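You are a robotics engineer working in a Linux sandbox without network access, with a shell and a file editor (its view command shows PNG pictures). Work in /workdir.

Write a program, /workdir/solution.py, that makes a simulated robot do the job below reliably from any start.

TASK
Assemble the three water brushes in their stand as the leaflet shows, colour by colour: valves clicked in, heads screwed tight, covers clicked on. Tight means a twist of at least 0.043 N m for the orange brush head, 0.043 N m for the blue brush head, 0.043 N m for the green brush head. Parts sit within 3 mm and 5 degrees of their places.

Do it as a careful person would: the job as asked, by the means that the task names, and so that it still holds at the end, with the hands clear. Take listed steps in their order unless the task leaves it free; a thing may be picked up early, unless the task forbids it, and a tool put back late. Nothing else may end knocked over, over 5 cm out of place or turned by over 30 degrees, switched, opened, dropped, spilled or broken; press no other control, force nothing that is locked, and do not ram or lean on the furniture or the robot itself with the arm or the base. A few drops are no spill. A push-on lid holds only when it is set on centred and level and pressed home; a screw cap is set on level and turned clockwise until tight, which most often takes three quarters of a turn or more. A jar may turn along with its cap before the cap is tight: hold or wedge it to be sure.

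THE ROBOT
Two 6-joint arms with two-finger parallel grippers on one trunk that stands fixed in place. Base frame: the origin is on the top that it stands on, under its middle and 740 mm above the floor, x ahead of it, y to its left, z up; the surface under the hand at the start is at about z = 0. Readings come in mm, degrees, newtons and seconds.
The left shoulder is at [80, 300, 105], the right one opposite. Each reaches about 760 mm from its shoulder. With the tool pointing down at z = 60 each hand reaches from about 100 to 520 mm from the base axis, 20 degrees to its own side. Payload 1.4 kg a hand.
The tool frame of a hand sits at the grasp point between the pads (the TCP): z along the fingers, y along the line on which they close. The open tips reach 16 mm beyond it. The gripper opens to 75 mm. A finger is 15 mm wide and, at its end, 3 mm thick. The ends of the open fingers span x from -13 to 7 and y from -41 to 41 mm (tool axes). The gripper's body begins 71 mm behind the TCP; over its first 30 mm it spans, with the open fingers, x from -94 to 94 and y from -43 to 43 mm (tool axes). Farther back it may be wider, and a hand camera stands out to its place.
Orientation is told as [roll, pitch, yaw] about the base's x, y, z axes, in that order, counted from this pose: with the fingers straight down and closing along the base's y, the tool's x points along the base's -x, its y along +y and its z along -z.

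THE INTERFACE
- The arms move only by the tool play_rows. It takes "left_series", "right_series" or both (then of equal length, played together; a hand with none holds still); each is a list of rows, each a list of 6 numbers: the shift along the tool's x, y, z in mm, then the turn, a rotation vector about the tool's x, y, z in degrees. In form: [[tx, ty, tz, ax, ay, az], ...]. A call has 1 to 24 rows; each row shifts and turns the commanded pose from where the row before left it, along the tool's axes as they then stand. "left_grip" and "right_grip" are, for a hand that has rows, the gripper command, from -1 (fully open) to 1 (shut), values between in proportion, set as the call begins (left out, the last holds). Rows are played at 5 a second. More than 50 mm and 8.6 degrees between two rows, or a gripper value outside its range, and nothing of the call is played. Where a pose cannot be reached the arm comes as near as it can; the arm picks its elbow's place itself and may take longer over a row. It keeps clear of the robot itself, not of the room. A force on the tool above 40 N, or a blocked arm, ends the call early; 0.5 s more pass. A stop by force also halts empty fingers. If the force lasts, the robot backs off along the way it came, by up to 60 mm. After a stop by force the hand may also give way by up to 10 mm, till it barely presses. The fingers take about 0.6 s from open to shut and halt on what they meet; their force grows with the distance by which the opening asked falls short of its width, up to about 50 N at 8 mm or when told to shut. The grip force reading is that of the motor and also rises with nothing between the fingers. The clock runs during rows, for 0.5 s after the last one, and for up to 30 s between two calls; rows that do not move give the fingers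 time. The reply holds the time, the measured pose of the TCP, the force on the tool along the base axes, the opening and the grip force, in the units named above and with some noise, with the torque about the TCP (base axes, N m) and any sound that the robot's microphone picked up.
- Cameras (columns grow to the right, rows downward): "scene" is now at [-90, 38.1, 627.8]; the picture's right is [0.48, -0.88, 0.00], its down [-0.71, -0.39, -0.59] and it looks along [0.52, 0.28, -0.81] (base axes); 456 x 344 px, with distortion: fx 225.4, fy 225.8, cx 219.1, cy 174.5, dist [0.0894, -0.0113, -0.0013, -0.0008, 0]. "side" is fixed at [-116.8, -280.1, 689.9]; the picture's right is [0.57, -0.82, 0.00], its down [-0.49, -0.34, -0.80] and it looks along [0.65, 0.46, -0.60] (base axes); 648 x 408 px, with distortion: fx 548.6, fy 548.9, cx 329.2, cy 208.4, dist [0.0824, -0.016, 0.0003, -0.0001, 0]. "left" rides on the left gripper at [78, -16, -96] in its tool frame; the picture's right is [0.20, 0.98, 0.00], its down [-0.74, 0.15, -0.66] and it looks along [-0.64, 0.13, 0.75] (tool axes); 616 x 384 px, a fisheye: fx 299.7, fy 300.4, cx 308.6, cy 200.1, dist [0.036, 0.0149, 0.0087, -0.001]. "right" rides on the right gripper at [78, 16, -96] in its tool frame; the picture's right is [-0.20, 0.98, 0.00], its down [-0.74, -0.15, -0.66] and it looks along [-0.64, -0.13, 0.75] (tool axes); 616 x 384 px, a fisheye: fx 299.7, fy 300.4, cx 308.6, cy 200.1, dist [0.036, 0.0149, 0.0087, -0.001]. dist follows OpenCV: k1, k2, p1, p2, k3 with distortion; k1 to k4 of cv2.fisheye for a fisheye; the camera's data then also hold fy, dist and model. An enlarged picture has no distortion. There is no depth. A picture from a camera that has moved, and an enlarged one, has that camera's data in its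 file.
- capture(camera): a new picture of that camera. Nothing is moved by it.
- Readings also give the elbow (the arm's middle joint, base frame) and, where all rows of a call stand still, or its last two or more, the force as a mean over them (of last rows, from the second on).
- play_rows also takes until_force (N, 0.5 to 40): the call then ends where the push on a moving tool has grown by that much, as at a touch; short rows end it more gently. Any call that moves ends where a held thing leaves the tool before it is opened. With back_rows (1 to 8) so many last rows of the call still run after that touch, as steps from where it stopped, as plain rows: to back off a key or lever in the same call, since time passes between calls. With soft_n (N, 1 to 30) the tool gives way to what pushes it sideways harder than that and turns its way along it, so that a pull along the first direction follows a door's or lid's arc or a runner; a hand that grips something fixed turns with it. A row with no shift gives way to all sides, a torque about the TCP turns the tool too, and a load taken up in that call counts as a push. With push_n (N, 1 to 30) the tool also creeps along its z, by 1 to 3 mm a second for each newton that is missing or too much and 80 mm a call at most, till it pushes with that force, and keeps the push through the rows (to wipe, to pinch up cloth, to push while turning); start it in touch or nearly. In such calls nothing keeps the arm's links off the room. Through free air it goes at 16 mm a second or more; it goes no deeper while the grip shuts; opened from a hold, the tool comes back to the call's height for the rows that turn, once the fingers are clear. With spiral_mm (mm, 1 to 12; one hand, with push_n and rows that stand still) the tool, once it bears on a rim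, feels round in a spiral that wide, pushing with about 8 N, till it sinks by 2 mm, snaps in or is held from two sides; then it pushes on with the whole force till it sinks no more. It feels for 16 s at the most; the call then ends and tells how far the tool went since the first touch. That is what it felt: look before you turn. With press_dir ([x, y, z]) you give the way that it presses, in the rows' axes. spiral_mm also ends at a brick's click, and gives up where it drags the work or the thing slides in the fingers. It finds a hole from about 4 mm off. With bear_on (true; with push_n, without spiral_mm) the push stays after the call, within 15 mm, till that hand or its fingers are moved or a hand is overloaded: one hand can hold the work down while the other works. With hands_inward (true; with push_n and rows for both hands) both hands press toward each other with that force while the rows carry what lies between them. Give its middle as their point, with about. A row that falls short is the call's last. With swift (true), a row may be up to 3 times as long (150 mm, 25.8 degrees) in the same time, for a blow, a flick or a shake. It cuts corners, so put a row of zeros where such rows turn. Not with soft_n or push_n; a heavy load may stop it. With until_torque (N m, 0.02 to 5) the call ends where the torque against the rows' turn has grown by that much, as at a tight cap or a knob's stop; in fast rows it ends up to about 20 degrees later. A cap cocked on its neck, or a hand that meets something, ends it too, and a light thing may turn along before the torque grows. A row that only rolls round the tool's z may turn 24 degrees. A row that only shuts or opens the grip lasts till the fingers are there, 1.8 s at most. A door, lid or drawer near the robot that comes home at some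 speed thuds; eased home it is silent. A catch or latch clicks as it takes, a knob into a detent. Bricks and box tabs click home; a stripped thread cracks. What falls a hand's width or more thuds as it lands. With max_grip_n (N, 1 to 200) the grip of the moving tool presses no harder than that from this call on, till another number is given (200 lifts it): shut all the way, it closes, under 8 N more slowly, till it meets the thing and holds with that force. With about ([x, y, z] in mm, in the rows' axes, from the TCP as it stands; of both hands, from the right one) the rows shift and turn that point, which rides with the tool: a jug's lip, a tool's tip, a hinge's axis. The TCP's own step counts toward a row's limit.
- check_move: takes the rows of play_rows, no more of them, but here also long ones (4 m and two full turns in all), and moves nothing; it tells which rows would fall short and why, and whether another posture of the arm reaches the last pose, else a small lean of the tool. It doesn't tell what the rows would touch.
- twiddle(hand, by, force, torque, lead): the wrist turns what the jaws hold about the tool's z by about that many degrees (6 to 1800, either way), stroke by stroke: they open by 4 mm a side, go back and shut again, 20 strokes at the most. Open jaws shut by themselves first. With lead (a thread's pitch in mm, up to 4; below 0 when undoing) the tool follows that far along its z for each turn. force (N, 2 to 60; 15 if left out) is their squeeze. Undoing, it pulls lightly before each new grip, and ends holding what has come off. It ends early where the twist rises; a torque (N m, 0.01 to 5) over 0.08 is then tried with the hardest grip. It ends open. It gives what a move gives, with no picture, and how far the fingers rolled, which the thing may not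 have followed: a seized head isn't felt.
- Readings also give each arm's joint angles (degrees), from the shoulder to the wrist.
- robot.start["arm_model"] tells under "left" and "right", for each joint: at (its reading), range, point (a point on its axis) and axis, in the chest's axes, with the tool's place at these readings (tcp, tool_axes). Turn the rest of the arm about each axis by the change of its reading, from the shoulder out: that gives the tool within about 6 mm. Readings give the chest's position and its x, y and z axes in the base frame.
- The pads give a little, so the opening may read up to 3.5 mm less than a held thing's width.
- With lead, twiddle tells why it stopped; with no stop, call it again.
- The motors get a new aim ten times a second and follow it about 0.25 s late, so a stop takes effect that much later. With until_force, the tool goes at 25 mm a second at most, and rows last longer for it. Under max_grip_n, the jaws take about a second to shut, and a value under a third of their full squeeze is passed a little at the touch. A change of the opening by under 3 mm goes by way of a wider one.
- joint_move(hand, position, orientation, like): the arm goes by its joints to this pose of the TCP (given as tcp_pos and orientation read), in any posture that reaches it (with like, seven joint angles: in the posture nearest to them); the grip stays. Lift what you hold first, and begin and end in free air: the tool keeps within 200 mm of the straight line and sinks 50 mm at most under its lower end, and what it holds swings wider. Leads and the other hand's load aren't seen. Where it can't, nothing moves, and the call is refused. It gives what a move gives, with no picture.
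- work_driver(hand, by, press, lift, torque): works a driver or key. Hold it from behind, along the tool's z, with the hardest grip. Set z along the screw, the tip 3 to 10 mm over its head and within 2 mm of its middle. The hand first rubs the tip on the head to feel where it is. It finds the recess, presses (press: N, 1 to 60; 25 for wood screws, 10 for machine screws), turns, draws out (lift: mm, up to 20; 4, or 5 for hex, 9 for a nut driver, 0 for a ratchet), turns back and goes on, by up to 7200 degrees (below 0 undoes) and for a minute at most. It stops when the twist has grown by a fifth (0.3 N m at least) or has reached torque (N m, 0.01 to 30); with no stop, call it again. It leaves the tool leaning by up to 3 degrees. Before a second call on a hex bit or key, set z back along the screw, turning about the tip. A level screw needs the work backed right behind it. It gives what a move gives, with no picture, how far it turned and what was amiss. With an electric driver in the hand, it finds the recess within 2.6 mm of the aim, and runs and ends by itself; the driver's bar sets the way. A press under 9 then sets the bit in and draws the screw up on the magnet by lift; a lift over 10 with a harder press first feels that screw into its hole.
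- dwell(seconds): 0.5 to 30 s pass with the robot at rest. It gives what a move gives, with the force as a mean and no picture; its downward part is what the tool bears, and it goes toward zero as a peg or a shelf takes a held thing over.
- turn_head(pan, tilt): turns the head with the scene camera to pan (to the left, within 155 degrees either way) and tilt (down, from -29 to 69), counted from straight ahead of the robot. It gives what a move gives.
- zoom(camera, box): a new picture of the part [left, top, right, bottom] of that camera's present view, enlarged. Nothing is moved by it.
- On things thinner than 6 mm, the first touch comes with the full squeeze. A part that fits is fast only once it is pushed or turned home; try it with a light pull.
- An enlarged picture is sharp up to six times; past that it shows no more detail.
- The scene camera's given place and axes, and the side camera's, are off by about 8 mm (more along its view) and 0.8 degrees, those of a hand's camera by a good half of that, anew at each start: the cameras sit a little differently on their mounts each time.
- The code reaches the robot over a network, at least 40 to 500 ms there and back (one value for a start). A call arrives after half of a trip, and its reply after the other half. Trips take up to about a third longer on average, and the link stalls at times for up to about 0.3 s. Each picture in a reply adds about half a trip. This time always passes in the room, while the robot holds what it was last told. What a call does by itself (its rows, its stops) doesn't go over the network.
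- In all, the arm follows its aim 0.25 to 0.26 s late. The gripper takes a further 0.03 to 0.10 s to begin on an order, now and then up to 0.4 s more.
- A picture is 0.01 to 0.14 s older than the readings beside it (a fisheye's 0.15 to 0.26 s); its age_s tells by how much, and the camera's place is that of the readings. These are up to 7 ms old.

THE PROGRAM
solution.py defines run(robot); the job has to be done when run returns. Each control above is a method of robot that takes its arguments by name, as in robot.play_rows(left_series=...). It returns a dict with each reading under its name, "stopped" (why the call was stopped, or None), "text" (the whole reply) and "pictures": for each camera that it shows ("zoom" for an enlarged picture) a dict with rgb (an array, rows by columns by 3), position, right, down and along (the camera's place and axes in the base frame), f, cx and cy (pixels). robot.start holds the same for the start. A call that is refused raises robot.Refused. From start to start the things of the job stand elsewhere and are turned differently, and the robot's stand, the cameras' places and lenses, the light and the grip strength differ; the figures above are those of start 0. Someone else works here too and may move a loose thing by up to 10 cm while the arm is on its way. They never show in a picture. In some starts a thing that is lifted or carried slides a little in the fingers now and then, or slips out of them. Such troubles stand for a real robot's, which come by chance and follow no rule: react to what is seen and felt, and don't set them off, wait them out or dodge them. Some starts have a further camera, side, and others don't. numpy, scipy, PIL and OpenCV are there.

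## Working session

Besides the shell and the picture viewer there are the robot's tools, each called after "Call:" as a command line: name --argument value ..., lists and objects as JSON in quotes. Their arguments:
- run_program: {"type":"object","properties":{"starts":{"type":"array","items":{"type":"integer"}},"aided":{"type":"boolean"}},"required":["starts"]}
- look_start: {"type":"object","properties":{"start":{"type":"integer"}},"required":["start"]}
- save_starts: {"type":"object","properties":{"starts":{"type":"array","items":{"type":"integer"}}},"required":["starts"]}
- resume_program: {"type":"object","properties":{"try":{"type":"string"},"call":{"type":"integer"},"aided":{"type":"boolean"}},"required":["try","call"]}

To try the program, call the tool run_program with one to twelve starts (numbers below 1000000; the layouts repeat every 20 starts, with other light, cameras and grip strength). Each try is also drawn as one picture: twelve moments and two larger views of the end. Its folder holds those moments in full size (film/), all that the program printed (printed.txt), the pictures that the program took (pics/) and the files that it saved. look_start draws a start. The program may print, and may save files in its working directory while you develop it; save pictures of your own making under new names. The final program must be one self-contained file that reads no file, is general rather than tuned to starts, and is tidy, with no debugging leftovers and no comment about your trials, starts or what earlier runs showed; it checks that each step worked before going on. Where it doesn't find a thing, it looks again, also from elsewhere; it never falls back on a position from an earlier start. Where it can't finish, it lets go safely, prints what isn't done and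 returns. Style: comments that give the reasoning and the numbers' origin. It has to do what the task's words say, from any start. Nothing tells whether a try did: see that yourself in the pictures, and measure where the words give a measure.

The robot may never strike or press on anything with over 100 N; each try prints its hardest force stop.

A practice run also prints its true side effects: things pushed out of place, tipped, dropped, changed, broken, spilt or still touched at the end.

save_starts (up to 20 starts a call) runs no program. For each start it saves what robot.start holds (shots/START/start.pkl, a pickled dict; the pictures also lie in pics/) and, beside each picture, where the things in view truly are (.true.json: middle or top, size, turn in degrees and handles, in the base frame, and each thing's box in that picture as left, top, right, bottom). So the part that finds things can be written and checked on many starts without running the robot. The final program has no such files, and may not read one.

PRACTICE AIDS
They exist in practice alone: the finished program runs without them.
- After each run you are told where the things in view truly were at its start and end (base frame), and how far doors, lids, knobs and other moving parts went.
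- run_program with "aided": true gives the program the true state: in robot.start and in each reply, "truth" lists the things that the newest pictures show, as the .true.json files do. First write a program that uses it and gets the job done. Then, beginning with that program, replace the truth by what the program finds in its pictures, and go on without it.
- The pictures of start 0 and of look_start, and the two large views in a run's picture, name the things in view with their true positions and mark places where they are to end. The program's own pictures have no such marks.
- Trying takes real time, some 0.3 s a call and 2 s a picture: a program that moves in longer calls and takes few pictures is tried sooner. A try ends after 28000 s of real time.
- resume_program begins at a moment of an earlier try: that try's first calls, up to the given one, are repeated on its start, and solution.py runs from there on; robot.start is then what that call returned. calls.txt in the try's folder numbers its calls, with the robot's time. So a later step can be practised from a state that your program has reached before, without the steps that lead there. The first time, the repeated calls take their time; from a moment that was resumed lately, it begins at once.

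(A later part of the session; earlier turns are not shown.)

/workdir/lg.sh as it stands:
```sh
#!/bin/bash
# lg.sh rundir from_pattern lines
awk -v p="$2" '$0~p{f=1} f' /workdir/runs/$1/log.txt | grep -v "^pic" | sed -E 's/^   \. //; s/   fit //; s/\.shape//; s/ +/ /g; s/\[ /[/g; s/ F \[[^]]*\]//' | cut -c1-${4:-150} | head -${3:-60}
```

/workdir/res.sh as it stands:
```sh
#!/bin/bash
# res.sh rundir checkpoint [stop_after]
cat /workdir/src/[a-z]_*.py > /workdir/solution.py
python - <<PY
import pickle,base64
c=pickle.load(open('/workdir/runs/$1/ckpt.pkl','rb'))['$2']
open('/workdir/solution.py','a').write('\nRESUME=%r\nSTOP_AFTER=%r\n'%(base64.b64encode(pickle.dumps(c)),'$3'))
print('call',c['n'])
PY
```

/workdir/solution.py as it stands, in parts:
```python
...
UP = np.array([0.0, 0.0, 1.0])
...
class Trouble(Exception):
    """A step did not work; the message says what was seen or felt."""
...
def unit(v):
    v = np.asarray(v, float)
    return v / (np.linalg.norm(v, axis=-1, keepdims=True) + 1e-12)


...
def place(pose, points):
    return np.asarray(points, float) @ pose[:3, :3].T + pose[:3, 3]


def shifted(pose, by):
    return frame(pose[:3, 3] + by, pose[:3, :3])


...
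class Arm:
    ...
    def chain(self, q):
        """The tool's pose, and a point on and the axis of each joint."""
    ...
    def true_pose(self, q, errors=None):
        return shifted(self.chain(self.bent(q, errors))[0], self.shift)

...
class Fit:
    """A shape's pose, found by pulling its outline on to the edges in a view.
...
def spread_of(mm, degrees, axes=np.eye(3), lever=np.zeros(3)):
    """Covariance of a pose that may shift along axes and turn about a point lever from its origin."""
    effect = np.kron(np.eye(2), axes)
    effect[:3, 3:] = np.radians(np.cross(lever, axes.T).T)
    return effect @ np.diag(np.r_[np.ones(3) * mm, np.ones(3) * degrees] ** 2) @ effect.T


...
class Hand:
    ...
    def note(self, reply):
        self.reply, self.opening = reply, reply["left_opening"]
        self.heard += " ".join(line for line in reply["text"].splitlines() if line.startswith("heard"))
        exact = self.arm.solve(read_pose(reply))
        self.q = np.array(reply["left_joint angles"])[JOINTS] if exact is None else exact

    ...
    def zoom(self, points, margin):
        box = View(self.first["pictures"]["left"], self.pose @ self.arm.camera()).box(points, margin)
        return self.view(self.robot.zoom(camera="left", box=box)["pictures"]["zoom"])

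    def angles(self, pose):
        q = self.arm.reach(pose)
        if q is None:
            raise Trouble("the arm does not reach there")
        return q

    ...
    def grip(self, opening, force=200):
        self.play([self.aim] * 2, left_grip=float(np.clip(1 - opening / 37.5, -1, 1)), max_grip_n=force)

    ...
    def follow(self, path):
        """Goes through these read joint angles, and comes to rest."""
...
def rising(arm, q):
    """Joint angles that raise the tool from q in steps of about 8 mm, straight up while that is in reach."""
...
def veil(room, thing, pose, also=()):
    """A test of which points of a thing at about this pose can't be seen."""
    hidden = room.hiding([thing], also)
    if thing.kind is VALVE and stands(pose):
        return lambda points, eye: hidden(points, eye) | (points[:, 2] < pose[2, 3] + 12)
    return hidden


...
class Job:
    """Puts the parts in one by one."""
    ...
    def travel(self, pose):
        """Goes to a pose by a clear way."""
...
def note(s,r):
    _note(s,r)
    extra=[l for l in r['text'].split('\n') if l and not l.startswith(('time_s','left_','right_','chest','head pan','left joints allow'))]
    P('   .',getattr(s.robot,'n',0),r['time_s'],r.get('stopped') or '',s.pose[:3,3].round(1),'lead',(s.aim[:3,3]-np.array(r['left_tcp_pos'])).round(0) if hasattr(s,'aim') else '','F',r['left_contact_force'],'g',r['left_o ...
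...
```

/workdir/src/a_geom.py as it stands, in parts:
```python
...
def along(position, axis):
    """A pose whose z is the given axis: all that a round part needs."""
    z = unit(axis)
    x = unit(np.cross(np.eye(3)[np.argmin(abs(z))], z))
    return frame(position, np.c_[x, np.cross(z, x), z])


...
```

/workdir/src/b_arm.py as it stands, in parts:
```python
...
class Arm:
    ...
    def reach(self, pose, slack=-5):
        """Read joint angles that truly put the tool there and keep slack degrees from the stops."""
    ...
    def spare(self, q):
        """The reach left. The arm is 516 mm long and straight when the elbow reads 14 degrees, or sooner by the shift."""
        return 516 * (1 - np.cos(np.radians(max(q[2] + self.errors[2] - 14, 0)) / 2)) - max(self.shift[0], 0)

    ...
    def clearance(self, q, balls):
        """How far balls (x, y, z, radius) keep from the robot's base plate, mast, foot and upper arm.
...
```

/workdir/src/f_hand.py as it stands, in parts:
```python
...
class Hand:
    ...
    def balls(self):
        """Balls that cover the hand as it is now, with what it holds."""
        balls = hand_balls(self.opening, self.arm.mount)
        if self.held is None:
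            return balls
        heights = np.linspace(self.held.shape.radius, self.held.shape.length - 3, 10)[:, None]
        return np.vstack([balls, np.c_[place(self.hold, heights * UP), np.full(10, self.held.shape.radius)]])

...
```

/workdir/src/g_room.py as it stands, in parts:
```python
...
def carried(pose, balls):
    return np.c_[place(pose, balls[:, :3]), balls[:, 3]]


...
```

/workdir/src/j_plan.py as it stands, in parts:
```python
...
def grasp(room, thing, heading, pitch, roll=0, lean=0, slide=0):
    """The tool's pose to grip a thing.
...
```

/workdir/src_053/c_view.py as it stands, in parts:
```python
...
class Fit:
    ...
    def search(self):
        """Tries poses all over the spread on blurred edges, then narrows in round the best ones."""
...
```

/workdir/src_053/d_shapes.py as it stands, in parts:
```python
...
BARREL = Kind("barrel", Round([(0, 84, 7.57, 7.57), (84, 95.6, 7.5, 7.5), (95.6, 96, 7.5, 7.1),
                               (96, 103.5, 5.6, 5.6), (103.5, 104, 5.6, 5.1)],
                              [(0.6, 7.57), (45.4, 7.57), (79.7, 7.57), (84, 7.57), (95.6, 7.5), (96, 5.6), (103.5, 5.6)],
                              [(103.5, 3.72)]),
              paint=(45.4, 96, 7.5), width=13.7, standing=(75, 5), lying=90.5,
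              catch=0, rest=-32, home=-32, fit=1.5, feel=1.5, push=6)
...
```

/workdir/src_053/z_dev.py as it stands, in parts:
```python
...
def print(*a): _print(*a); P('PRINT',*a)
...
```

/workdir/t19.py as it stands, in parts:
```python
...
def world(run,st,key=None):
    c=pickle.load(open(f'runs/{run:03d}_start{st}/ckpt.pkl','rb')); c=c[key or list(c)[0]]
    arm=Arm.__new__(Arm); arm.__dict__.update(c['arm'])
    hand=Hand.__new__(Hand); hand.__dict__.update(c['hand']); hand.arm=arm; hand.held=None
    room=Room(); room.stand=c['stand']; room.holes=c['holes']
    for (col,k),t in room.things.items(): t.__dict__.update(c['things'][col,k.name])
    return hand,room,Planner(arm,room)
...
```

```bash
cd /workdir; grep -n "PRINT" runs/061_start29/log.txt | head -20; ./lg.sh 061_start29 "CHECKPOINT orange_barrel" 75 190
```

```text
130:PRINT orange barrel: held like this, it can't be brought to its place
135:PRINT orange barrel: held like this, it can't be brought to its place
140:PRINT orange barrel: held like this, it can't be brought to its place
149:PRINT orange barrel: the hand is held up on its way down
151:PRINT orange barrel: held like this, it can't be brought to its place
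156:PRINT orange barrel: held like this, it can't be brought to its place
161:PRINT orange barrel: held like this, it can't be brought to its place
169:PRINT orange barrel: the hand is held up on its way down
170:PRINT orange barrel: it can't be set down where it was
171:PRINT Not done: orange barrel, blue barrel, green barrel, orange valve, blue valve, green valve, orange head, blue head, green head, orange cover, blue cover, green cover
CHECKPOINT orange_barrel 38 t 92.3 cpu 16 real 96
>> pick orange barrel
>> picking orange barrel 
<< picking [0. 52. 0. 20. 0.]
39 99.3 [327.4 212.1 170.8] lead [-1. -1. 0.] g 29.0 
40 105.0 [557.4 195.4 147.7] lead [2. -1. -2.] g 29.0 
41 110.4 [636. 195.2 103.6] lead [-1. -1. -9.] g 29.0 
42 113.1 [661.8 196.6 63.6] lead [1. -2. -4.] g 29.0 
loose BARREL 0.95 at [786.6 187.3 21.3] axis [-1. -0. 0.01] moved [12. -2.6 3.7]
>> picking orange barrel
<< picking [20. 34. 0. 30. 0.]
44 119.2 [661.7 196.5 62.2] lead [1. -2. -2.] g 29.0 
45 124.8 [676.5 191.5 70.8] lead [1. -2. 5.] g 29.0 
46 128.0 [681.9 189.1 73.5] lead [-1. -1. -8.] g 29.0 
loose BARREL 0.52 at [785.8 194.1 16.1] axis [-1. -0.04 0.03] moved [-0.8 6.8 -5.2]
loose BARREL 0.89 at [774.5 189.1 21.6] axis [-1. -0.01 0.01] moved [-12. 1.8 0.3]
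48 132.8 [669.2 196.1 47.5] lead [0. -1. -5.] g 29.0 
49 136.4 [669.6 196. 41.8] lead [-0. -2. -3.] g 29.0 
 arrived [-0.3 -1.1 1. ] q [8. 51. 65. 18. 94. 34.]
loose BARREL 0.88 at [774.1 189.2 21.7] axis [-1. -0.01 0. ] moved [-0.5 0.1 0. ]
51 140.2 [669.9 190.3 33.5] lead [-1. -2. -5.] g 29.0 
52 144.1 [668.6 190.1 31.3] lead [-1. -2. -3.] g 29.0 
53 147.9 [668.7 189.5 32.2] lead [-1. -2. -3.] g 29.0 
 arrived [0.1 0.2 0.7] q [9. 51. 67. 15. 94. 35.]
loose BARREL 0.83 at [774.1 188.3 22.6] axis [-1. -0.01 -0. ] moved [0.1 -0.9 1. ]
55 152.2 [668.6 188.2 34.3] lead [-0. -1. -5.] g 29.0 
 arrived [0.3 0.6 -0.8] q [9. 51. 66. 16. 94. 35.]
loose BARREL 0.83 at [773.7 188.9 21.7] axis [-1. -0.01 0. ] moved [-0.4 0.6 -1. ]
57 156.4 [667.7 189.6 33.1] lead [0. -2. -4.] g 29.0 
58 160.3 [669. 189.5 31.6] lead [-1. -2. -3.] g 29.0 
59 164.1 [667.9 189.3 32.3] lead [0. -2. -3.] g 29.0 
 arrived [0.6 -0. 0.4] q [9. 51. 67. 15. 94. 34.]
60 166.1 [668.6 188.7 31.7] lead [-1. -2. -3.] g 15.7 
61 168.1 [669.1 185.3 47.1] lead [-1. 1. 5.] g 14.0 
62 169.1 [669.9 182.7 51.3] lead [-2. 4. 1.] g 12.6 
63 170.4 [669. 180.8 57. ] lead [1. -0. 6.] g 12.6 
held BARREL 0.38 at [772.1 207.7 28.4] axis [-0.94 -0.29 0.18] moved [-1. 21.4 -13.4]
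held BARREL 0.78 at [773.2 191.9 24. ] axis [-0.97 -0.13 0.23] moved [0.2 5.7 -17.8]
held BARREL 0.40 at [772.8 203.2 34.7] axis [-0.96 -0.25 0.11] moved [1. 7.5 -24.3]
held BARREL 0.98 at [772.8 191.8 24.1] axis [-0.97 -0.12 0.23] moved [2.4 16.1 -1.2]
 hold [-42.1 -10.5 101.4] ang 27.0 SLIP 18.5 mm 10.0 deg
>> set_on orange barrel
PRINT orange barrel: held like this, it can't be brought to its place
>> recover orange barrel 
65 171.9 [668.7 181.5 56.9] lead [-1. -0. 0.] g 12.6 
66 175.0 [664. 181.9 102.8] lead [-0. 0. 8.] g 12.6 
>> set_on orange barrel
PRINT orange barrel: held like this, it can't be brought to its place
>> recover orange barrel 
67 175.8 [663.6 182.3 102.5] lead [0. -0. 0.] g 12.6 
68 178.7 [643.2 185.8 141.9] lead [-0. -0. 7.] g 12.6 
>> set_on orange barrel
PRINT orange barrel: held like this, it can't be brought to its place
>> recover orange barrel 
69 179.5 [642.8 185.9 142.3] lead [0. -0. -0.] g 12.6 
70 182.4 [620.6 189.7 180.4] lead [-1. 0. 4.] g 12.6 
>> put_back orange barrel
71 186.9 [661.9 188.2 49.2] lead [2. 1. -2.] g 12.6 
72 190.3 [665.5 187.1 39.3] lead [-1. 2. -6.] g 12.2 
73 193.9 [666. 188.3 39.3] lead [-3. 2. -12.] g 12.2 
 arrived [-1.6 0.6 -6.7] q [8. 46. 83. -7. 91. 33.]
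PRINT orange barrel: the hand is held up on its way down
>> set_on orange barrel
PRINT orange barrel: held like this, it can't be brought to its place
>> recover orange barrel 
74 194.8 [666.2 188.2 40.5] lead [-0. 0. -1.] g 12.2 
75 197.1 [664.7 187.3 87.6] lead [2. 1. 8.] g 12.2 
>> set_on orange barrel
PRINT orange barrel: held like this, it can't be brought to its place
>> recover orange barrel 
76 198.4 [664.1 187.8 86.9] lead [1. -1. 1.] g 10.1 
77 200.7 [663.4 187.6 133.2] lead [1. 0. 9.] g 10.1 
>> set_on orange barrel
PRINT orange barrel: held like this, it can't be brought to its place
>> recover orange barrel 
```

```bash
cd /workdir; cat dev.py; cat t19.py | head -40; grep -n "PRINT" runs/061_start{110,66,131}/log.txt
```

```text
"offline helpers"
import glob,pickle,numpy as np,cv2
np.set_printoptions(precision=2,suppress=True,linewidth=200)
for f in sorted(glob.glob('/workdir/src/[a-y]_*.py')): exec(compile(open(f).read(),f,'exec'))
from kin import load
from mont import mont,rundir
def oldview(c,arm): return View(c,arm,np.array(c['r']['left_joint angles'])[JOINTS],c['r']['left_opening'])
def draw(v,items,scale=1,hidden=None,mask=False):
    im=np.ascontiguousarray(v.rgb[:,:,::-1])
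    if mask: im=im.copy(); im[cv2.morphologyEx(v.hand,cv2.MORPH_GRADIENT,np.ones((3,3)))>0]=(255,255,0)
    im=cv2.resize(im,None,fx=scale,fy=scale,interpolation=cv2.INTER_CUBIC)
    for k,(sh,pose) in enumerate(items):
        P,T,ok=sh.outline(pose,v.eye); ok=ok&v.shows(P)
        if hidden: ok&=~hidden(P,v.eye)
        for u in v.project(P[ok]): cv2.circle(im,tuple(np.round(((u+.5)*scale-.5)*16).astype(int)),14,[(255,0,255),(0,255,255),(0,0,255)][k%3],-1,cv2.LINE_AA,4)
    return np.ascontiguousarray(im[::-1,::-1])
def kept(n,st='*'):
    d=glob.glob(f'/workdir/runs/{int(n):03d}_start{st}')[0]; out=[]
    with open(d+'/pics.pkl','rb') as f:
        try:
            while True: out.append(pickle.load(f))
        except (EOFError,pickle.UnpicklingError): pass
    return out
def view_of(d):
    pic=dict(rgb=cv2.imdecode(d['jpg'],1),f=d['focal'][0],fy=d['focal'][1],cx=d['centre'][0],cy=d['centre'][1])
    if d['fisheye'] is not None: pic.update(model='fisheye',dist=d['fisheye'])
    return View(pic,d['pose'],d['tool'],d['opening'])
def show(K,idx,cols=4,size=(440,440),path='/workdir/v/a.png'):
    if isinstance(K,tuple): K=kept(*K)
    idx=[i%len(K) for i in idx]
    mont([draw(view_of(K[i]),[(eval(n),p) for n,p in K[i]['items']]) for i in idx],cols,size,path,labels=[f"{i} {K[i]['tag']}" for i in idx])
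from dev import *
import types,sys
def world(run,st,key=None):
    c=pickle.load(open(f'runs/{run:03d}_start{st}/ckpt.pkl','rb')); c=c[key or list(c)[0]]
    arm=Arm.__new__(Arm); arm.__dict__.update(c['arm'])
    hand=Hand.__new__(Hand); hand.__dict__.update(c['hand']); hand.arm=arm; hand.held=None
    room=Room(); room.stand=c['stand']; room.holes=c['holes']
    for (col,k),t in room.things.items(): t.__dict__.update(c['things'][col,k.name])
    return hand,room,Planner(arm,room)
if __name__=='__main__':
  for st in (3,9):
    hand,room,pl=world(47,st); arm=hand.arm
    t=room.things['orange',BARREL]
    t.pose=along(room.stand[:3,3]+[289,9,-27],[-1,0,0])
    print('start',st,t.pose[:3,3])
    for roll in (0,180):
      for askew in (0,):
        print('roll',roll,'askew',askew)
        for phi in (-40,-30,-20,-10,0,10,20,30,40):
            row=[]
            for pitch in range(36,100,6):
                pose=grasp(room,t,askew,pitch,roll)
                pose=t.pose@frame([0,0,0],turn([0,0,phi]))@inverse(t.pose)@pose
                q=arm.reach(pose,-30)
                if q is None: row.append('    -    '); continue
                placed=carried(pose,hand.balls(26))
                row.append('%4.0f/%4.0f'%(arm.slack(q),room.clearance(placed,[t],-50)))
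            print('%4d'%phi,' '.join(row))
        print('    ',' '.join('%9d'%p for p in range(36,100,6)))
runs/061_start110/log.txt:730:PRINT blue head: there is no clear way for the arm
runs/061_start110/log.txt:1304:PRINT All three brushes are assembled.
runs/061_start66/log.txt:694:PRINT blue head: there is no clear way for the arm
runs/061_start66/log.txt:1252:PRINT All three brushes are assembled.
runs/061_start131/log.txt:380:PRINT blue valve: the arm stopped (stopped in row 1 (left hand): the force on the tool passed its limit at 40 N (the readings are from after the stop); the commanded pose is now the measured one)
runs/061_start131/log.txt:1294:PRINT All three brushes are assembled.
```

```bash
cd /workdir; cat t30.py; python t30.py 61; sed -n 365,385p runs/061_start131/log.txt | cut -c1-200
```

```text
from dev import *
import sys,os
for d in sorted(glob.glob(f'runs/{int(sys.argv[1]):03d}_start*')):
    st=d.split('start')[1]; K=kept(sys.argv[1],st); out=[]; last=None
    c=pickle.load(open(d+'/ckpt.pkl','rb')); e=list(c.values())[0]['arm']['errors']
    for i,k in enumerate(K):
        if k['tag'].startswith('loose') and k['items'] and k['items'][0][0]=='BARREL.shape':
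            p=place(k['items'][0][1],[0,0,90]); y=int((p[1]-100)//60)
            if y!=last: out.append('\n    '+'bog'[y]); last=y
            out.append('%.0f:%.0f,%.0f%s'%(k['q'][2],p[0]-k['stand'][0,3]-198,p[2]-k['floor']-13,'' if float(k['tag'].split()[1])>.65 else '?'))
    print(st,e[1:6].round(1),' '.join(out))
1 [-0.3 -0.2  3.4 -1.6 -1.3] 
    o 48:1,1 54:1,1 55:-0,1 55:0,1 
    b 59:-2,1 58:-1,1 57:-1,1 57:-1,1 
    g 59:1,-0 59:1,0 58:1,-0
110 [-0.3 -0.2 -2.7  1.  -1.5] 
    o 28:2,3 40:1,3 41:0,3 41:-0,3 
    b 43:1,1 44:1,1 43:1,1 
    g 44:0,1 43:-0,1 42:0,1
131 [-0.3 -0.4 -0.4 -3.   2.2] 
    o 36:0,2 44:-0,2 44:-1,2 44:-1,2 
    b 49:-1,0 48:-2,1 47:-2,1 
    g 49:1,1 49:1,1 49:1,1
152 [-0.3 -0.2  5.5 -0.5  4.7] 
    o 56:2,2 58:1,1 58:1,1 59:1,1 
    b 59:1,0 60:1,-0 59:1,-0 
    g 64:1,0 61:1,-0 61:2,-0
29 [-0.3 -0.3 -4.9  1.3  6.9] 
    o 25:13,1 55:12,-2? 65:1,1 67:1,1 67:0,1
66 [-0.4 -0.3  1.4  0.7 -1. ] 
    o 45:-0,2 45:-0,1 45:-1,1 46:-1,1 
    b 51:1,-0 54:0,-0 54:0,-0 54:0,-0 
    g 54:0,-0 54:-0,-0 54:-0,-0 54:-0,-0
pic 52 loose
   fit loose VALVE.shape 0.90 at [337.  250.5   5.2] axis [-0.  0.  1.] moved [ 1.8 -1.  -0. ]
>> picking blue valve
<< picking [-30.11  60.     0.     0.     0.  ]
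   . 165 413.2  [334.5 251.6  50.5] lead [ 0. -0. -2.] F [-0.8, -0.1, 0.9] g 24.7 
   . 166 417.0  [333.4 252.3  49.9] lead [-0.  0. -2.] F [-0.2, 0.9, 0.9] g 24.7 
   arrived [-0.3  0.5  0.7] q [  9. -12. 134.  30.  83. -21.]
pic 53 loose
   fit loose VALVE.shape 0.87 at [337.  250.5   5.8] axis [-0.    0.01  1.  ] moved [ 0.  -0.   0.5]
   . 168 420.7  [333.5 252.6  39.4] lead [-0. -0. -2.] F [0.4, -1.1, 0.8] g 24.7 
   arrived [-0.4  0.1  0.8] q [  9. -11. 136.  27.  83. -21.]
pic 54 loose
   fit loose VALVE.shape 0.84 at [337.  250.7   6. ] axis [-0.01  0.01  1.  ] moved [-0.   0.2  0.2]
   . 170 421.9 stopped in row 1 (left hand): the force on the tool passed its limit at 40 N (the readings are from after the stop); the commanded pose is now the measured one [334.7 251.9  41.2] lead 
   . 171 422.7  [334.7 251.7  41.1] lead [0. 0. 0.] F [0.5, 0.2, 0.6] g 6.7 stops so far: 1, the hardest at 40 N
PRINT blue valve: the arm stopped (stopped in row 1 (left hand): the force on the tool passed its limit at 40 N (the readings are from after the stop); the commanded pose is now the measured one)
>> recover blue valve  
   . 172 423.5  [334.7 251.7  41.1] lead [ 0.  0. -0.] F [0.2, 0.9, -0.2] g 6.7 stops so far: 1, the hardest at 40 N
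   . 173 424.6  [334.7 251.7  41.1] lead [ 0.  0. -0.] F [0.2, 0.4, -0.8] g 24.7 stops so far: 1, the hardest at 40 N
   . 174 426.9  [333.8 251.4  94.4] lead [1. 0. 3.] F [-0.2, 0.6, 0.4] g 24.7 stops so far: 1, the hardest at 40 N
>> pick blue valve
```

```bash
cd /workdir; for r in 55 56 57 58; do python t30.py $r; done; ./lg.sh 058_start29 "pick orange barrel" 50 170; tail -5 runs/058_start29/log.txt | cut -c1-200; ls t3*.py t4*.py 2>/dev/null
```

```text
t3.py
t30.py
t31.py
t32.py
t33.py
t34.py
t35.py
t4.pyTraceback (most recent call last):
  File "/workdir/t30.py", line 5, in <module>
    c=pickle.load(open(d+'/ckpt.pkl','rb')); e=list(c.values())[0]['arm']['errors']
                  ~~~~^^^^^^^^^^^^^^^^^^^^
FileNotFoundError: [Errno 2] No such file or directory: 'runs/055_start29/ckpt.pkl'
Traceback (most recent call last):
  File "/workdir/t30.py", line 5, in <module>
    c=pickle.load(open(d+'/ckpt.pkl','rb')); e=list(c.values())[0]['arm']['errors']
                  ~~~~^^^^^^^^^^^^^^^^^^^^
FileNotFoundError: [Errno 2] No such file or directory: 'runs/056_start29/ckpt.pkl'
Traceback (most recent call last):
  File "/workdir/t30.py", line 5, in <module>
    c=pickle.load(open(d+'/ckpt.pkl','rb')); e=list(c.values())[0]['arm']['errors']
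                  ~~~~^^^^^^^^^^^^^^^^^^^^
FileNotFoundError: [Errno 2] No such file or directory: 'runs/057_start29/ckpt.pkl'
Traceback (most recent call last):
  File "/workdir/t30.py", line 5, in <module>
    c=pickle.load(open(d+'/ckpt.pkl','rb')); e=list(c.values())[0]['arm']['errors']
                  ~~~~^^^^^^^^^^^^^^^^^^^^
FileNotFoundError: [Errno 2] No such file or directory: 'runs/058_start29/ckpt.pkl'
```

```bash
cd /workdir; ls runs/058_start29; cat runs/058_start29/printed.txt | head -70 | cut -c1-170; cat t34.py t35.py | cut -c1-200
```

```text
calls.txt
film
film.png
log.txt
pics
pics.pkl
printed.txt
solution.py
rest 107.5 [668.0, 198.6, 45.5] [66.  27.4 49.9] FK-read [-0.  -0.1 -0. ] elbow [320.0, 278.0, 211.9] pic 185 [5.0, -1.2, 0.3]
up 108.8 [670.6, 198.9, 84.8] [66.9 17.7 55.7] FK-read [ 0.4 -0.1 -0.1] elbow [322.1, 277.9, 209.0] pic 101 [-2.0, -0.2, 0.2]
up 109.8 [671.6, 199.0, 87.5] [66.8 17.4 55.7] FK-read [ 0.1  0.1 -0.1] elbow [322.1, 277.9, 209.0] pic 99 [-2.6, 0.0, -0.1]
up 110.8 [671.7, 199.0, 87.6] [66.8 17.4 55.7] FK-read [-0.   0.  -0.1] elbow [322.1, 277.9, 209.0] pic 99 [-1.9, 0.0, 0.8]
up 111.9 [671.7, 199.0, 87.6] [66.8 17.4 55.7] FK-read [-0.   0.  -0.1] elbow [322.1, 277.9, 209.0] pic 98 [-2.8, 0.4, -0.2]
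down 113.3 [672.2, 198.3, 43.9] [59.2 42.7 37.4] FK-read [-0.  -0.1  0. ] elbow [306.0, 279.0, 240.0] pic 219 [-4.6, -1.1, -1.6]
down 114.3 [666.4, 198.9, 32.4] [60.3 42.1 39.3] FK-read [-0.3  0.   0. ] elbow [309.1, 279.0, 236.2] pic 229 [-7.2, 0.0, -1.3]
down 115.3 [666.9, 198.8, 33.6] [60.3 41.9 39.3] FK-read [-0.1  0.1  0. ] elbow [307.9, 278.9, 235.8] pic 195 [-7.1, 0.5, -1.4]
down 116.3 [667.0, 198.8, 33.6] [60.3 41.9 39.3] FK-read [-0.2  0.1  0. ] elbow [308.9, 279.0, 236.1] pic 194 [-5.9, 0.1, 0.0]
up 117.7 [663.0, 199.8, 68.7] [67.4 19.1 56.9] FK-read [ 0.1  0.  -0. ] elbow [323.1, 277.9, 207.1] pic 77 [3.4, 0.3, 0.1]
up 118.7 [660.7, 200.1, 55.4] [68.6 19.1 57.4] FK-read [-0.3  0.1 -0. ] elbow [325.0, 278.1, 200.9] pic 41 [3.6, -0.9, 1.2]
up 119.7 [664.9, 199.4, 64.0] [68.2 18.5 56.6] FK-read [ 0.2  0.6 -0.1] elbow [324.0, 278.0, 203.2] pic 69 [4.2, -0.6, -0.1]
up 120.7 [664.8, 199.4, 64.0] [68.2 18.5 56.7] FK-read [-0.   0.5 -0. ] elbow [324.0, 278.0, 203.2] pic 153 [3.4, -1.0, -1.4]
down 122.2 [674.3, 198.7, 56.9] [58.2 42.2 37.5] FK-read [ 0.3  0.4 -0.1] elbow [304.1, 278.9, 244.0] pic 232 [-10.9, 1.1, 3.8]
down 123.2 [684.7, 197.8, 91.4] [56.2 40.8 36. ] FK-read [ 0.2  0.1 -0.1] elbow [299.1, 280.0, 252.0] pic 233 [-12.1, 1.4, 8.6]
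down 124.2 [674.8, 198.1, 58.4] [58.3 42.  37.6] FK-read [-0.3 -0.8 -0. ] elbow [303.9, 280.1, 244.1] pic 231 [-10.4, 1.3, 1.7]
down 125.2 [668.8, 198.6, 40.4] [59.4 42.7 38.3] FK-read [-0.2 -0.2  0.1] elbow [306.0, 278.8, 239.0] pic 198 [-9.5, 0.9, -0.9]
slow up 129.4 [666.4, 198.1, 65.8] [68.9 17.  56.9] FK-read [ 0.5  0.3 -0.1] elbow [325.1, 277.2, 200.0] pic 87 [3.0, -0.8, -0.8]
slow up 130.5 [666.3, 198.1, 65.7] [68.8 17.3 56.8] FK-read [ 0.2 -0.1 -0. ] elbow [325.1, 276.9, 201.1] pic 151 [3.5, -0.7, -1.4]
slow up 131.5 [665.2, 198.3, 63.0] [68.8 17.8 56.8] FK-read [ 0.2 -0.4 -0. ] elbow [325.1, 276.9, 201.1] pic 167 [2.9, -0.1, -0.3]
slow down 135.7 [665.1, 199.2, 37.0] [59.8 42.1 39.7] FK-read [0.2 0.1 0. ] elbow [307.0, 279.9, 238.1] pic 231 [-9.0, -0.4, -1.1]
slow down 136.7 [666.9, 198.6, 40.1] [59.7 41.8 39.5] FK-read [ 0.1  0.3 -0. ] elbow [307.2, 279.1, 238.0] pic 183 [-8.4, 0.2, 0.3]
slow down 137.7 [666.9, 198.6, 40.0] [59.7 41.8 39.5] FK-read [ 0.1  0.4 -0. ] elbow [307.2, 279.1, 238.0] pic 183 [-7.1, 0.5, -0.3]
from dev import *
import sys
K=kept(53,110)
for i in (124,126,128,155,157,159,172,175,176):
    k=K[i]; v=view_of(k); p=k['items'][0][1]; row=[]
    for mm,z,deg in ((1.5,1.2,.5),(3,2.5,.5),(3,2.5,1.5),(5,4,2)):
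        f=Fit(v,COVER.shape,p,spread_of([mm,mm,z],deg,lever=UP*18)); row.append('%.2f %s %.1f'%(f.support,(f.pose[:3,3]-p[:3,3]).round(1),angle(f.pose[:3,2],UP)))
    print(i,k['tag'],v.size,round(v.focal[0]/np.linalg.norm(v.eye-p[:3,3]),1),'|'.join(row))
k=K[128]; v=view_of(k); p=k['items'][0][1]
a=draw(v,[(COVER.shape,p)],2); cv2.imwrite('v/a.png',np.hstack([a,draw(v,[],2)]))
from t19 import *
import time
def world2(run,st,key):
    h,r,p=world(run,st,key); a=h.arm; a.shift=np.zeros(3); ch=a.set_errors(a.errors); r.stand=shifted(r.stand,ch)
    for t in r.things.values():
        t.first_pose=None
        if t.pose is not None: t.pose=shifted(t.pose,ch)
    return h,r,p
if __name__=='__main__':
  for run,st in ((53,29),(53,152),(53,110),(53,131),(51,1),(51,0)):
    for col,kind in (('orange',BARREL),('blue',BARREL),('green',BARREL),('orange',COVER),('blue',COVER),('green',COVER)):
        try: h,r,p=world2(run,st,f'{col}_{kind.name}')
        except KeyError: continue
        t=r.things[col,kind]
        if kind is BARREL: t.pose=along([773,{'orange':189,'blue':129,'green':249}[col],r.floor+13],[-1,0,0])
        t0=time.time()
        try: s=p.picking(t)
        except Trouble as e: print(st,t,e); continue
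        g=grasp(r,t,*s); q=h.arm.reach(g); b=carried(g,p.balls(t))
        print(st,t,np.round(s),'q',q.round(0),'spare %.0f self %.0f room %.0f'%(h.arm.spare(q),h.arm.clearance(q,b),r.clearance(b,[t],-50)),'place',np.round(p.placing(t,hold_after(g,t.pose)),0),'%.1fs
```

```bash
cd /workdir; sed -n 1,60p src/d_shapes.py | cut -c1-170; cat > t36.py <<'E'
from t19 import *
import sys
run,st=int(sys.argv[1]),int(sys.argv[2])
h,r,p=world(run,st,'orange_barrel'); arm=h.arm
t=r.things['orange',BARREL]; t.pose=along([774,189,21.7],[-1,0,0])
print('shift',arm.shift,'stand',r.stand[:3,3],r.floor, arm.errors)
for slide in (0,-6):
 for askew in (-8,-4,0,4,8,12,16):
  for lean in (-30,0,30):
    row=[]
    for pitch in range(40,60,2):
        pose=grasp(r,t,askew,pitch,0,lean,slide); q=arm.reach(pose,-30)
        if q is None: row.append('    -   '); continue
        row.append('%3.0f/%4.0f'%(arm.spare(q),r.clearance(carried(pose,p.balls(t)),[t],-50)))
    print('%3d%4d%4d'%(slide,askew,lean),' '.join(row))
print(' '*11,' '.join('%8d'%x for x in range(40,60,2)))
E
python t36.py 61 29
```

```text
# ---------------------------------------------------------------- the kit's shapes
# All sizes are in mm and were measured in enlarged pictures of the kit.

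COLOURS = ("orange", "blue", "green")


class Stand:
    """A wooden block on a black plate. Its frame: middle of the top, y towards the labels."""

    LENGTH, WIDTH, BLOCK, HEIGHT, PITCH, HOLE, LABEL = 184.0, 44.0, 31.3, 40.0, 65.0, 7.6, 15.5
    PLATE = (200.0, 70.0)
    HOLES = np.array([[-PITCH, 0, 0], [0, 0, 0], [PITCH, 0, 0]])

    def __init__(self):
        edges = [self.rectangle([0, 0, 0], self.LENGTH, self.WIDTH, 3, False),
                 self.rectangle([0, 0, -self.BLOCK], self.LENGTH, self.WIDTH, 4, True)]
        around = np.linspace(0, 2 * np.pi, 24, endpoint=False)
        radial = np.c_[np.cos(around), np.sin(around), 0 * around]
        for hole in self.HOLES:
            edges.append(np.c_[hole + self.HOLE * radial, 2 * np.cross(UP, radial), 0 * radial + UP])
            edges.append(self.rectangle(hole + [0, self.LABEL, 0.3], 28, 8, 2.5, False))
        self.points, self.tangents, self.faces = np.split(np.vstack(edges), 3, axis=1)

    @staticmethod
    def rectangle(middle, length, width, spacing, on_walls):
        rows = []
        for way, out, size, depth in (([1, 0, 0], [0, 1, 0], length, width), ([0, 1, 0], [1, 0, 0], width, length)):
            for side in (np.array(out), -np.array(out)):
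                for s in np.linspace(-1, 1, int(size / spacing)) * (size / 2 - 1.5):
                    rows.append(np.r_[middle + side * depth / 2 + s * np.array(way), spacing * np.array(way),
                                      side if on_walls else UP])
        return np.array(rows)

    def outline(self, pose, eye):
        points, axes = place(pose, self.points), pose[:3, :3]
        return points, self.tangents @ axes.T, (unit(eye - points) * (self.faces @ axes.T)).sum(1) > 0.12

    def blocks(self, points, eye):
        """Whether the block stands between points and eye, all in the stand's own frame."""
        corners = np.array([[-self.LENGTH / 2, -self.WIDTH / 2, -self.HEIGHT], [self.LENGTH / 2, self.WIDTH / 2, 0.5]])
        cuts = np.sort((corners[:, None] - points) / (eye - points + 1e-9), axis=0)
        return cuts[0].max(1).clip(0) < cuts[1].min(1).clip(max=1)


class Round:
    """A turned part. Its frame: middle of the end that goes down, z up along its axis.

    sides are (from, to, radius, radius) pieces of its wall. rings are (height, radius) edges
    round it; the ones in mouths are openings in its top.
    """

    def __init__(self, sides, rings, mouths=()):
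        self.sides = np.array(sides, float)
        self.length, self.radius = self.sides[:, 1].max(), self.sides[:, 2:].max()
        self.flanks = np.array([[a + s * (b - a), ra + s * (rb - ra), (rb - ra) / (b - a), side]
                                for a, b, ra, rb in sides for side in (-1, 1) if b - a > 1.5
                                for s in (np.arange(int((b - a) / 0.8)) + 1) / (int((b - a) / 0.8) + 1)])
        self.rings = np.array([[h, r, t, (h, r) in mouths] for h, r in list(rings) + list(mouths)
                               for t in np.linspace(0, 2 * np.pi, int(8 * r), endpoint=False)])

shift [-19.92   1.65   3.61] stand [485.56 180.35  48.15] 8.145122915799924 [-0.   -0.33 -0.34 -4.95  1.32  6.94  0.02  0.13  0.65  4.39 -4.06 -0.03  0.29 -0.32]
  0  -8 -30  20/ -27  11/ -24   3/ -22     -        -        -        -        -        -        -   
  0  -8   0  39/ -26  31/ -24  23/ -20  15/ -15   7/ -10     -        -        -        -        -   
  0  -8  30  59/ -22  51/ -19  44/ -15  36/ -11  28/  -7  20/  -3  12/   1   3/   5     -        -   
  0  -4 -30  20/ -20  11/ -23   3/ -21     -        -        -        -        -        -        -   
  0  -4   0  38/ -19  30/ -19  23/ -19  14/ -18   6/ -13     -        -        -        -        -   
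  0  -4  30  58/ -18  50/ -15  43/ -13  35/ -10  27/  -7  19/  -5  11/  -3   3/   1     -        -   
  0   0 -30  19/ -26  11/ -24   3/ -22     -        -        -        -        -        -        -   
  0   0   0  37/ -26  29/ -26  21/ -22  13/ -18   5/ -13     -        -        -        -        -   
  0   0  30  56/ -25  48/ -21  41/ -17  33/ -13  25/  -9  17/  -5   9/  -1   1/   3     -        -   
  0   4 -30  18/ -18   9/ -16   1/ -13     -        -        -        -        -        -        -   
  0   4   0  34/ -17  27/ -17  19/ -17  11/ -17   3/ -13     -        -        -        -        -   
  0   4  30  53/ -20  46/ -16  38/ -12  31/  -8  23/  -4  15/   0   7/   4     -        -        -   
  0   8 -30  15/ -15   7/ -10     -        -        -        -        -        -        -        -   
  0   8   0  31/ -10  23/  -9  16/  -7   8/  -7   1/  -7     -        -        -        -        -   
  0   8  30  49/ -12  42/ -11  35/  -7  28/  -3  20/   1  13/   5   5/   9     -        -        -   
  0  12 -30  12/ -15   4/ -12     -        -        -        -        -        -        -        -   
  0  12   0  27/  -0  19/  -0  12/  -1   5/   2     -        -        -        -        -        -   
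  0  12  30  45/  -4  38/  -6  31/  -2  24/   2  17/   6   9/  10   2/  13     -        -        -   
  0  16 -30   9/  -7   1/  -4     -        -        -        -        -        -        -        -   
  0  16   0  22/   1  15/   3   8/   3   1/   3     -        -        -        -        -        -   
  0  16  30  40/   4  33/   2  26/   3  19/   6  12/  10   5/  14     -        -        -        -   
 -6  -8 -30  25/ -27  17/ -24   8/ -22   0/ -19     -        -        -        -        -        -   
 -6  -8   0  45/ -26  37/ -24  29/ -20  21/ -15  12/ -10   4/  -8     -        -        -        -   
 -6  -8  30  65/ -22  57/ -19  50/ -15  42/ -11  34/  -7  26/  -3  17/   1   9/   5   1/   9     -   
 -6  -4 -30  25/ -20  17/ -23   8/ -21   0/ -17     -        -        -        -        -        -   
 -6  -4   0  44/ -19  36/ -19  28/ -19  20/ -18  12/ -13   4/  -8     -        -        -        -   
 -6  -4  30  63/ -18  56/ -15  48/ -13  41/ -10  33/  -7  25/  -5  16/  -3   8/   1   0/   5     -   
 -6   0 -30  24/ -26  16/ -24   8/ -22     -        -        -        -        -        -        -   
 -6   0   0  42/ -26  34/ -26  27/ -22  19/ -18  10/ -13   3/  -8     -        -        -        -   
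 -6   0  30  61/ -25  54/ -21  47/ -17  39/ -13  31/  -9  23/  -5  15/  -1   7/   3     -        -   
 -6   4 -30  23/ -18  15/ -16   6/ -13     -        -        -        -        -        -        -   
 -6   4   0  40/ -17  32/ -17  24/ -17  16/ -17   8/ -13   1/  -8     -        -        -        -   
 -6   4  30  59/ -20  51/ -16  44/ -12  37/  -8  29/  -4  21/   0  13/   4   5/   8     -        -   
 -6   8 -30  21/ -15  12/ -10   4/  -6     -        -        -        -        -        -        -   
 -6   8   0  36/ -10  29/  -9  21/  -7  14/  -7   6/  -7     -        -        -        -        -   
 -6   8  30  55/ -12  48/ -11  41/  -7  33/  -3  26/   1  18/   5  10/   9   3/  13     -        -   
 -6  12 -30  18/ -15   9/ -12   1/  -9     -        -        -        -        -        -        -   
 -6  12   0  32/  -0  25/  -0  17/  -1  10/   2   3/   2     -        -        -        -        -   
 -6  12  30  51/  -4  44/  -6  37/  -2  30/   2  22/   6  15/  10   7/  13   0/  17     -        -   
 -6  16 -30  14/  -7   6/  -4     -        -        -        -        -        -        -        -   
 -6  16   0  27/   1  20/   5  13/   9   6/   9     -        -        -        -        -        -   
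 -6  16  30  46/   4  39/   2  32/   3  25/   6  18/  10  11/  14   4/  18     -        -        -   
                  40       42       44       46       48       50       52       54       56       58
```

```bash
cd /workdir; cat > x1.py <<'E'
def exp(job,thing):
    hand,room=job.hand,job.room; arm=hand.arm
    true=along([774,189,21.7],[-1,0,0]); thing.pose=true
    hand.grip(29)
    g=grasp(room,thing,4,52,0,30); q0=rising(arm,hand.angles(g))[4]; base=arm.true_pose(q0)
    pts=arm.chain(q0)[1]; out=unit(pts[3]-pts[1]); s0=arm.spare(q0)
    def look(tag):
        v=hand.zoom(place(true,[0*UP,104*UP]),25)
        fs=[Fit(v,thing.shape,shifted(true,[dx,0,0]),spread_of([5,5,4],[.7,.7,2],lever=true[:3,2]*90),veil(room,thing,true)) for dx in (0,10)]
        f=max(fs,key=lambda f:f.support)
        print(tag,hand.reply['time_s'],'elbow %.1f spare %.1f'%(hand.q[2],arm.spare(hand.q)),'sup %.2f'%f.support,(place(f.pose,90*UP)-place(true,90*UP)).round(1))
    job.travel(shifted(base,-(30-s0)*out))
    for s in (30,20,13,9,6,4,2,6,13,30):
        hand.follow([hand.angles(shifted(base,-(s-s0)*out))])
        look(s)
        for k in range(2):
            hand.note(job.robot.dwell(seconds=1.5)); look('  +')
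    raise Trouble('dev stop')
Job.pick=exp
ATTEMPTS=1
Job.recover=lambda *a:None
E
./res.sh 061_start29 orange_barrel orange_barrel; cat x1.py >> solution.py
```

```text
call 38
```

Call:
resume_program --try "061_start29" --call 38

```text
start 29: the program ran to its end; ended at 188 s after 63 calls; force stops 0; side effects: none; picture: runs/062_start29/film.png
truly, at the start (base frame, mm): orange brush barrel middle [721.0, 189.0, 22.0], turned 90.0 degrees; blue brush barrel middle [721.0, 129.0, 22.0], turned 90.0 degrees; green brush barrel middle [721.0, 249.0, 22.0], turned 90.0 degrees; orange brush valve middle [335.0, 130.0, 22.0], turned 180.0 degrees; orange brush head middle [270.0, 250.0, 39.0], turned 180.0 degrees; orange bristle cover middle [205.0, 190.0, 33.0], turned 180.0 degrees; blue brush valve middle [335.0, 250.0, 22.0], turned 180.0 degrees; blue brush head middle [270.0, 190.0, 40.0], turned 180.0 degrees; blue bristle cover middle [205.0, 130.0, 33.0], turned 180.0 degrees; green brush valve middle [335.0, 190.0, 22.0], turned 180.0 degrees; green brush head middle [270.0, 130.0, 42.0], turned 180.0 degrees; green bristle cover middle [205.0, 250.0, 33.0], turned 180.0 degrees; water brush stand middle [485.0, 180.0, 29.0], turned 180.0 degrees; brush project board middle [485.0, 160.0, 12.0], turned 180.0 degrees; water brush leaflet middle [520.0, -157.0, 133.0], turned -176.0 degrees
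truly, at the end (base frame, mm): orange brush barrel middle [721.0, 189.0, 22.0], turned 90.0 degrees; blue brush barrel middle [721.0, 129.0, 22.0], turned 90.0 degrees; green brush barrel middle [721.0, 249.0, 22.0], turned 90.0 degrees; orange brush valve middle [335.0, 130.0, 22.0], turned 180.0 degrees; orange brush head middle [270.0, 250.0, 39.0], turned 180.0 degrees; orange bristle cover middle [205.0, 190.0, 33.0], turned 180.0 degrees; blue brush valve middle [335.0, 250.0, 22.0], turned 180.0 degrees; blue brush head middle [270.0, 190.0, 40.0], turned 180.0 degrees; blue bristle cover middle [205.0, 130.0, 33.0], turned 180.0 degrees; green brush valve middle [335.0, 190.0, 22.0], turned 180.0 degrees; green brush head middle [270.0, 130.0, 42.0], turned 180.0 degrees; green bristle cover middle [205.0, 250.0, 33.0], turned 180.0 degrees; water brush stand middle [485.0, 180.0, 29.0], turned 180.0 degrees; brush project board middle [485.0, 160.0, 12.0], turned 180.0 degrees; water brush leaflet middle [520.0, -157.0, 133.0], turned -176.0 degrees
30 105.5 elbow 53.6 spare 29.9 sup 0.96 [ 0.8 -0.9  0.5]
  + 108.2 elbow 53.6 spare 30.0 sup 0.96 [ 0.8 -0.7  0.4]
  + 111.0 elbow 53.5 spare 29.9 sup 0.95 [ 0.8 -0.8  0.5]
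20 114.9 elbow 46.9 spare 20.6 sup 0.95 [ 2.  -0.5  0.8]
  + 117.6 elbow 46.9 spare 20.6 sup 0.95 [ 1.9 -0.6  0.8]
  + 120.4 elbow 46.9 spare 20.6 sup 0.93 [ 2.  -0.5  0.8]
13 123.7 elbow 41.9 spare 14.9 sup 0.95 [ 3.  -0.7  0.9]
  + 126.3 elbow 41.9 spare 14.9 sup 0.96 [ 2.9 -0.6  1. ]
  + 129.1 elbow 41.9 spare 14.9 sup 0.95 [ 2.9 -0.5  0.9]
9 132.1 elbow 36.9 spare 9.9 sup 0.95 [ 4.4 -0.5  1.8]
  + 134.8 elbow 36.9 spare 9.9 sup 0.96 [ 4.5 -0.4  1.7]
  + 137.5 elbow 37.0 spare 10.0 sup 0.95 [ 4.5 -0.4  1.8]
6 140.5 elbow 33.4 spare 7.1 sup 0.96 [ 5.7 -0.1  2.1]
  + 143.0 elbow 33.4 spare 7.1 sup 0.94 [ 5.8 -0.1  2. ]
  + 145.7 elbow 33.5 spare 7.2 sup 0.94 [ 5.9 -0.1  2. ]
4 148.2 elbow 29.8 spare 4.7 sup 0.96 [ 9.9 -0.9  3.5]
  + 150.9 elbow 29.9 spare 4.8 sup 0.96 [ 9.8 -0.8  3.5]
  + 153.5 elbow 29.9 spare 4.8 sup 0.96 [ 9.8 -0.8  3.5]
2 156.2 elbow 26.4 spare 2.9 sup 0.98 [13.4 -1.1  4.8]
  + 158.8 elbow 26.4 spare 2.9 sup 0.97 [13.6 -1.2  4.7]
  + 161.4 elbow 26.5 spare 2.9 sup 0.95 [13.5 -1.1  4.8]
6 164.2 elbow 32.8 spare 6.7 sup 0.97 [ 9.9 -0.5  3.2]
  + 166.8 elbow 32.7 spare 6.6 sup 0.96 [10.  -0.5  3.1]
  + 169.5 elbow 32.7 spare 6.6 sup 0.96 [ 9.9 -0.8  3.3]
13 172.7 elbow 42.0 spare 14.9 sup 0.96 [ 3.9 -0.7  1.5]
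  + 175.4 elbow 41.9 spare 14.8 sup 0.96 [ 4.  -0.8  1.5]
  + 178.0 elbow 41.9 spare 14.8 sup 0.96 [ 3.9 -0.8  1.2]
30 182.5 elbow 53.4 spare 29.8 sup 0.97 [0.6 0.7 0.7]
  + 185.2 elbow 53.4 spare 29.7 sup 0.97 [0.5 0.7 0.7]
  + 187.8 elbow 53.4 spare 29.8 sup 0.97 [0.6 0.7 0.7]
orange barrel: dev stop
dev stop
Not done: orange barrel, blue barrel, green barrel, orange valve, blue valve, green valve, orange head, blue head, green head, orange cover, blue cover, green cover
```

```bash
cd /workdir; python - <<'E'
import glob,re
for f in sorted(glob.glob('runs/0[56]*/log.txt')):
    L=open(f).read().split('\n'); on=False
    for i,l in enumerate(L):
        if l.startswith('>> pick ') : on='orange barrel' in l; st=None; g=None
        if on and l.startswith('<< picking'): st=l[11:]
        m=re.search(r' g ([\d.]+)',l)
        if on and m: g=m.group(1)
        if on and l.startswith('   hold'): print(f[5:-8],re.sub(' +',' ',st),'g',g,re.sub(' +',' ',l)); on=False
E
```

```text
050_start9 [20. 34. 0. 20.] g 13.9  hold [-42. -19.5 98.2] ang 27.2 SLIP 12.8 mm 7.0 deg
051_start0 [ 0. 56. 0. 30.] g 13.7  hold [-79.1 -0.9 66.9] ang 56.1 
051_start1 [ 4. 56. 0. 30.] g 13.7  hold [-77.2 -5.3 68.2] ang 56.0 SLIP 3.2 mm 0.9 deg
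051_start2 [ 0. 56. 0. 30.] g 13.3  hold [-79.4 1.5 68. ] ang 56.2 
051_start3 [ 4. 56. 0. 30.] g 13.5  hold [-77.6 -5.7 69.3] ang 56.3 
051_start5 [ 0. 56. 0. 30.] g 13.7  hold [-79.4 0. 68.7] ang 55.8 
051_start7 [ 4. 56. 0. 30.] g 13.7  hold [-78. -3.8 67.9] ang 55.6 
053_start110 [ 8. 52. 0. 30.] g 13.7  hold [-70.9 -3. 76.8] ang 46.3 SLIP 9.2 mm 6.5 deg
053_start131 [ 4. 54. 0. 30.] g 13.7  hold [-76.3 -5.7 70.4] ang 54.0 
053_start152 [ 0. 56. 0. 30.] g 13.4  hold [-78.2 0.5 68.2] ang 55.9 
053_start173 [ 0. 56. 0. 30.] g 13.5  hold [-78.8 1. 68.4] ang 55.9 
053_start194 [ 0. 56. 0. 20.] g 13.7  hold [-77.8 2.1 68.8] ang 55.9 SLIP 2.6 mm 1.1 deg
053_start215 [ 0. 56. 0. 30.] g 13.8  hold [-79.2 -1.1 67.6] ang 56.0 
053_start44 [ 4. 54. 0. 30.] g 13.6  hold [-75.7 -5.4 69.7] ang 53.9 
053_start66 [ 0. 56. 0. 30.] g 13.2  hold [-76.9 1.5 70.3] ang 55.9 
053_start66 [20. 40. 0. 20.] g 9.8  hold [-59.3 -12.5 93.9] ang 39.8 SLIP 21.5 mm 11.3 deg
053_start88 [ 0. 56. 0. 30.] g 13.6  hold [-78.5 -0.1 68.5] ang 55.7 
061_start1 [ 4. 54. 0. 30. 0.] g 13.7  hold [-77.1 -4.1 70.3] ang 53.9 
061_start110 [ 8. 52. 0. 30. 0.] g 13.8  hold [-67.3 -5.7 80.6] ang 45.7 SLIP 10.8 mm 6.3 deg
061_start131 [ 4. 54. 0. 30. 0.] g 13.7  hold [-76. -6.7 70.9] ang 54.0 
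061_start152 [ 4. 54. 0. 30. 0.] g 13.4  hold [-77.1 -4.2 70.7] ang 53.9 
061_start29 [20. 34. 0. 30. 0.] g 12.6  hold [-42.1 -10.5 101.4] ang 27.0 SLIP 18.5 mm 10.0 deg
061_start66 [ 0. 56. 0. 30. 0.] g 13.6  hold [-78. -0.2 68.1] ang 55.6 
```

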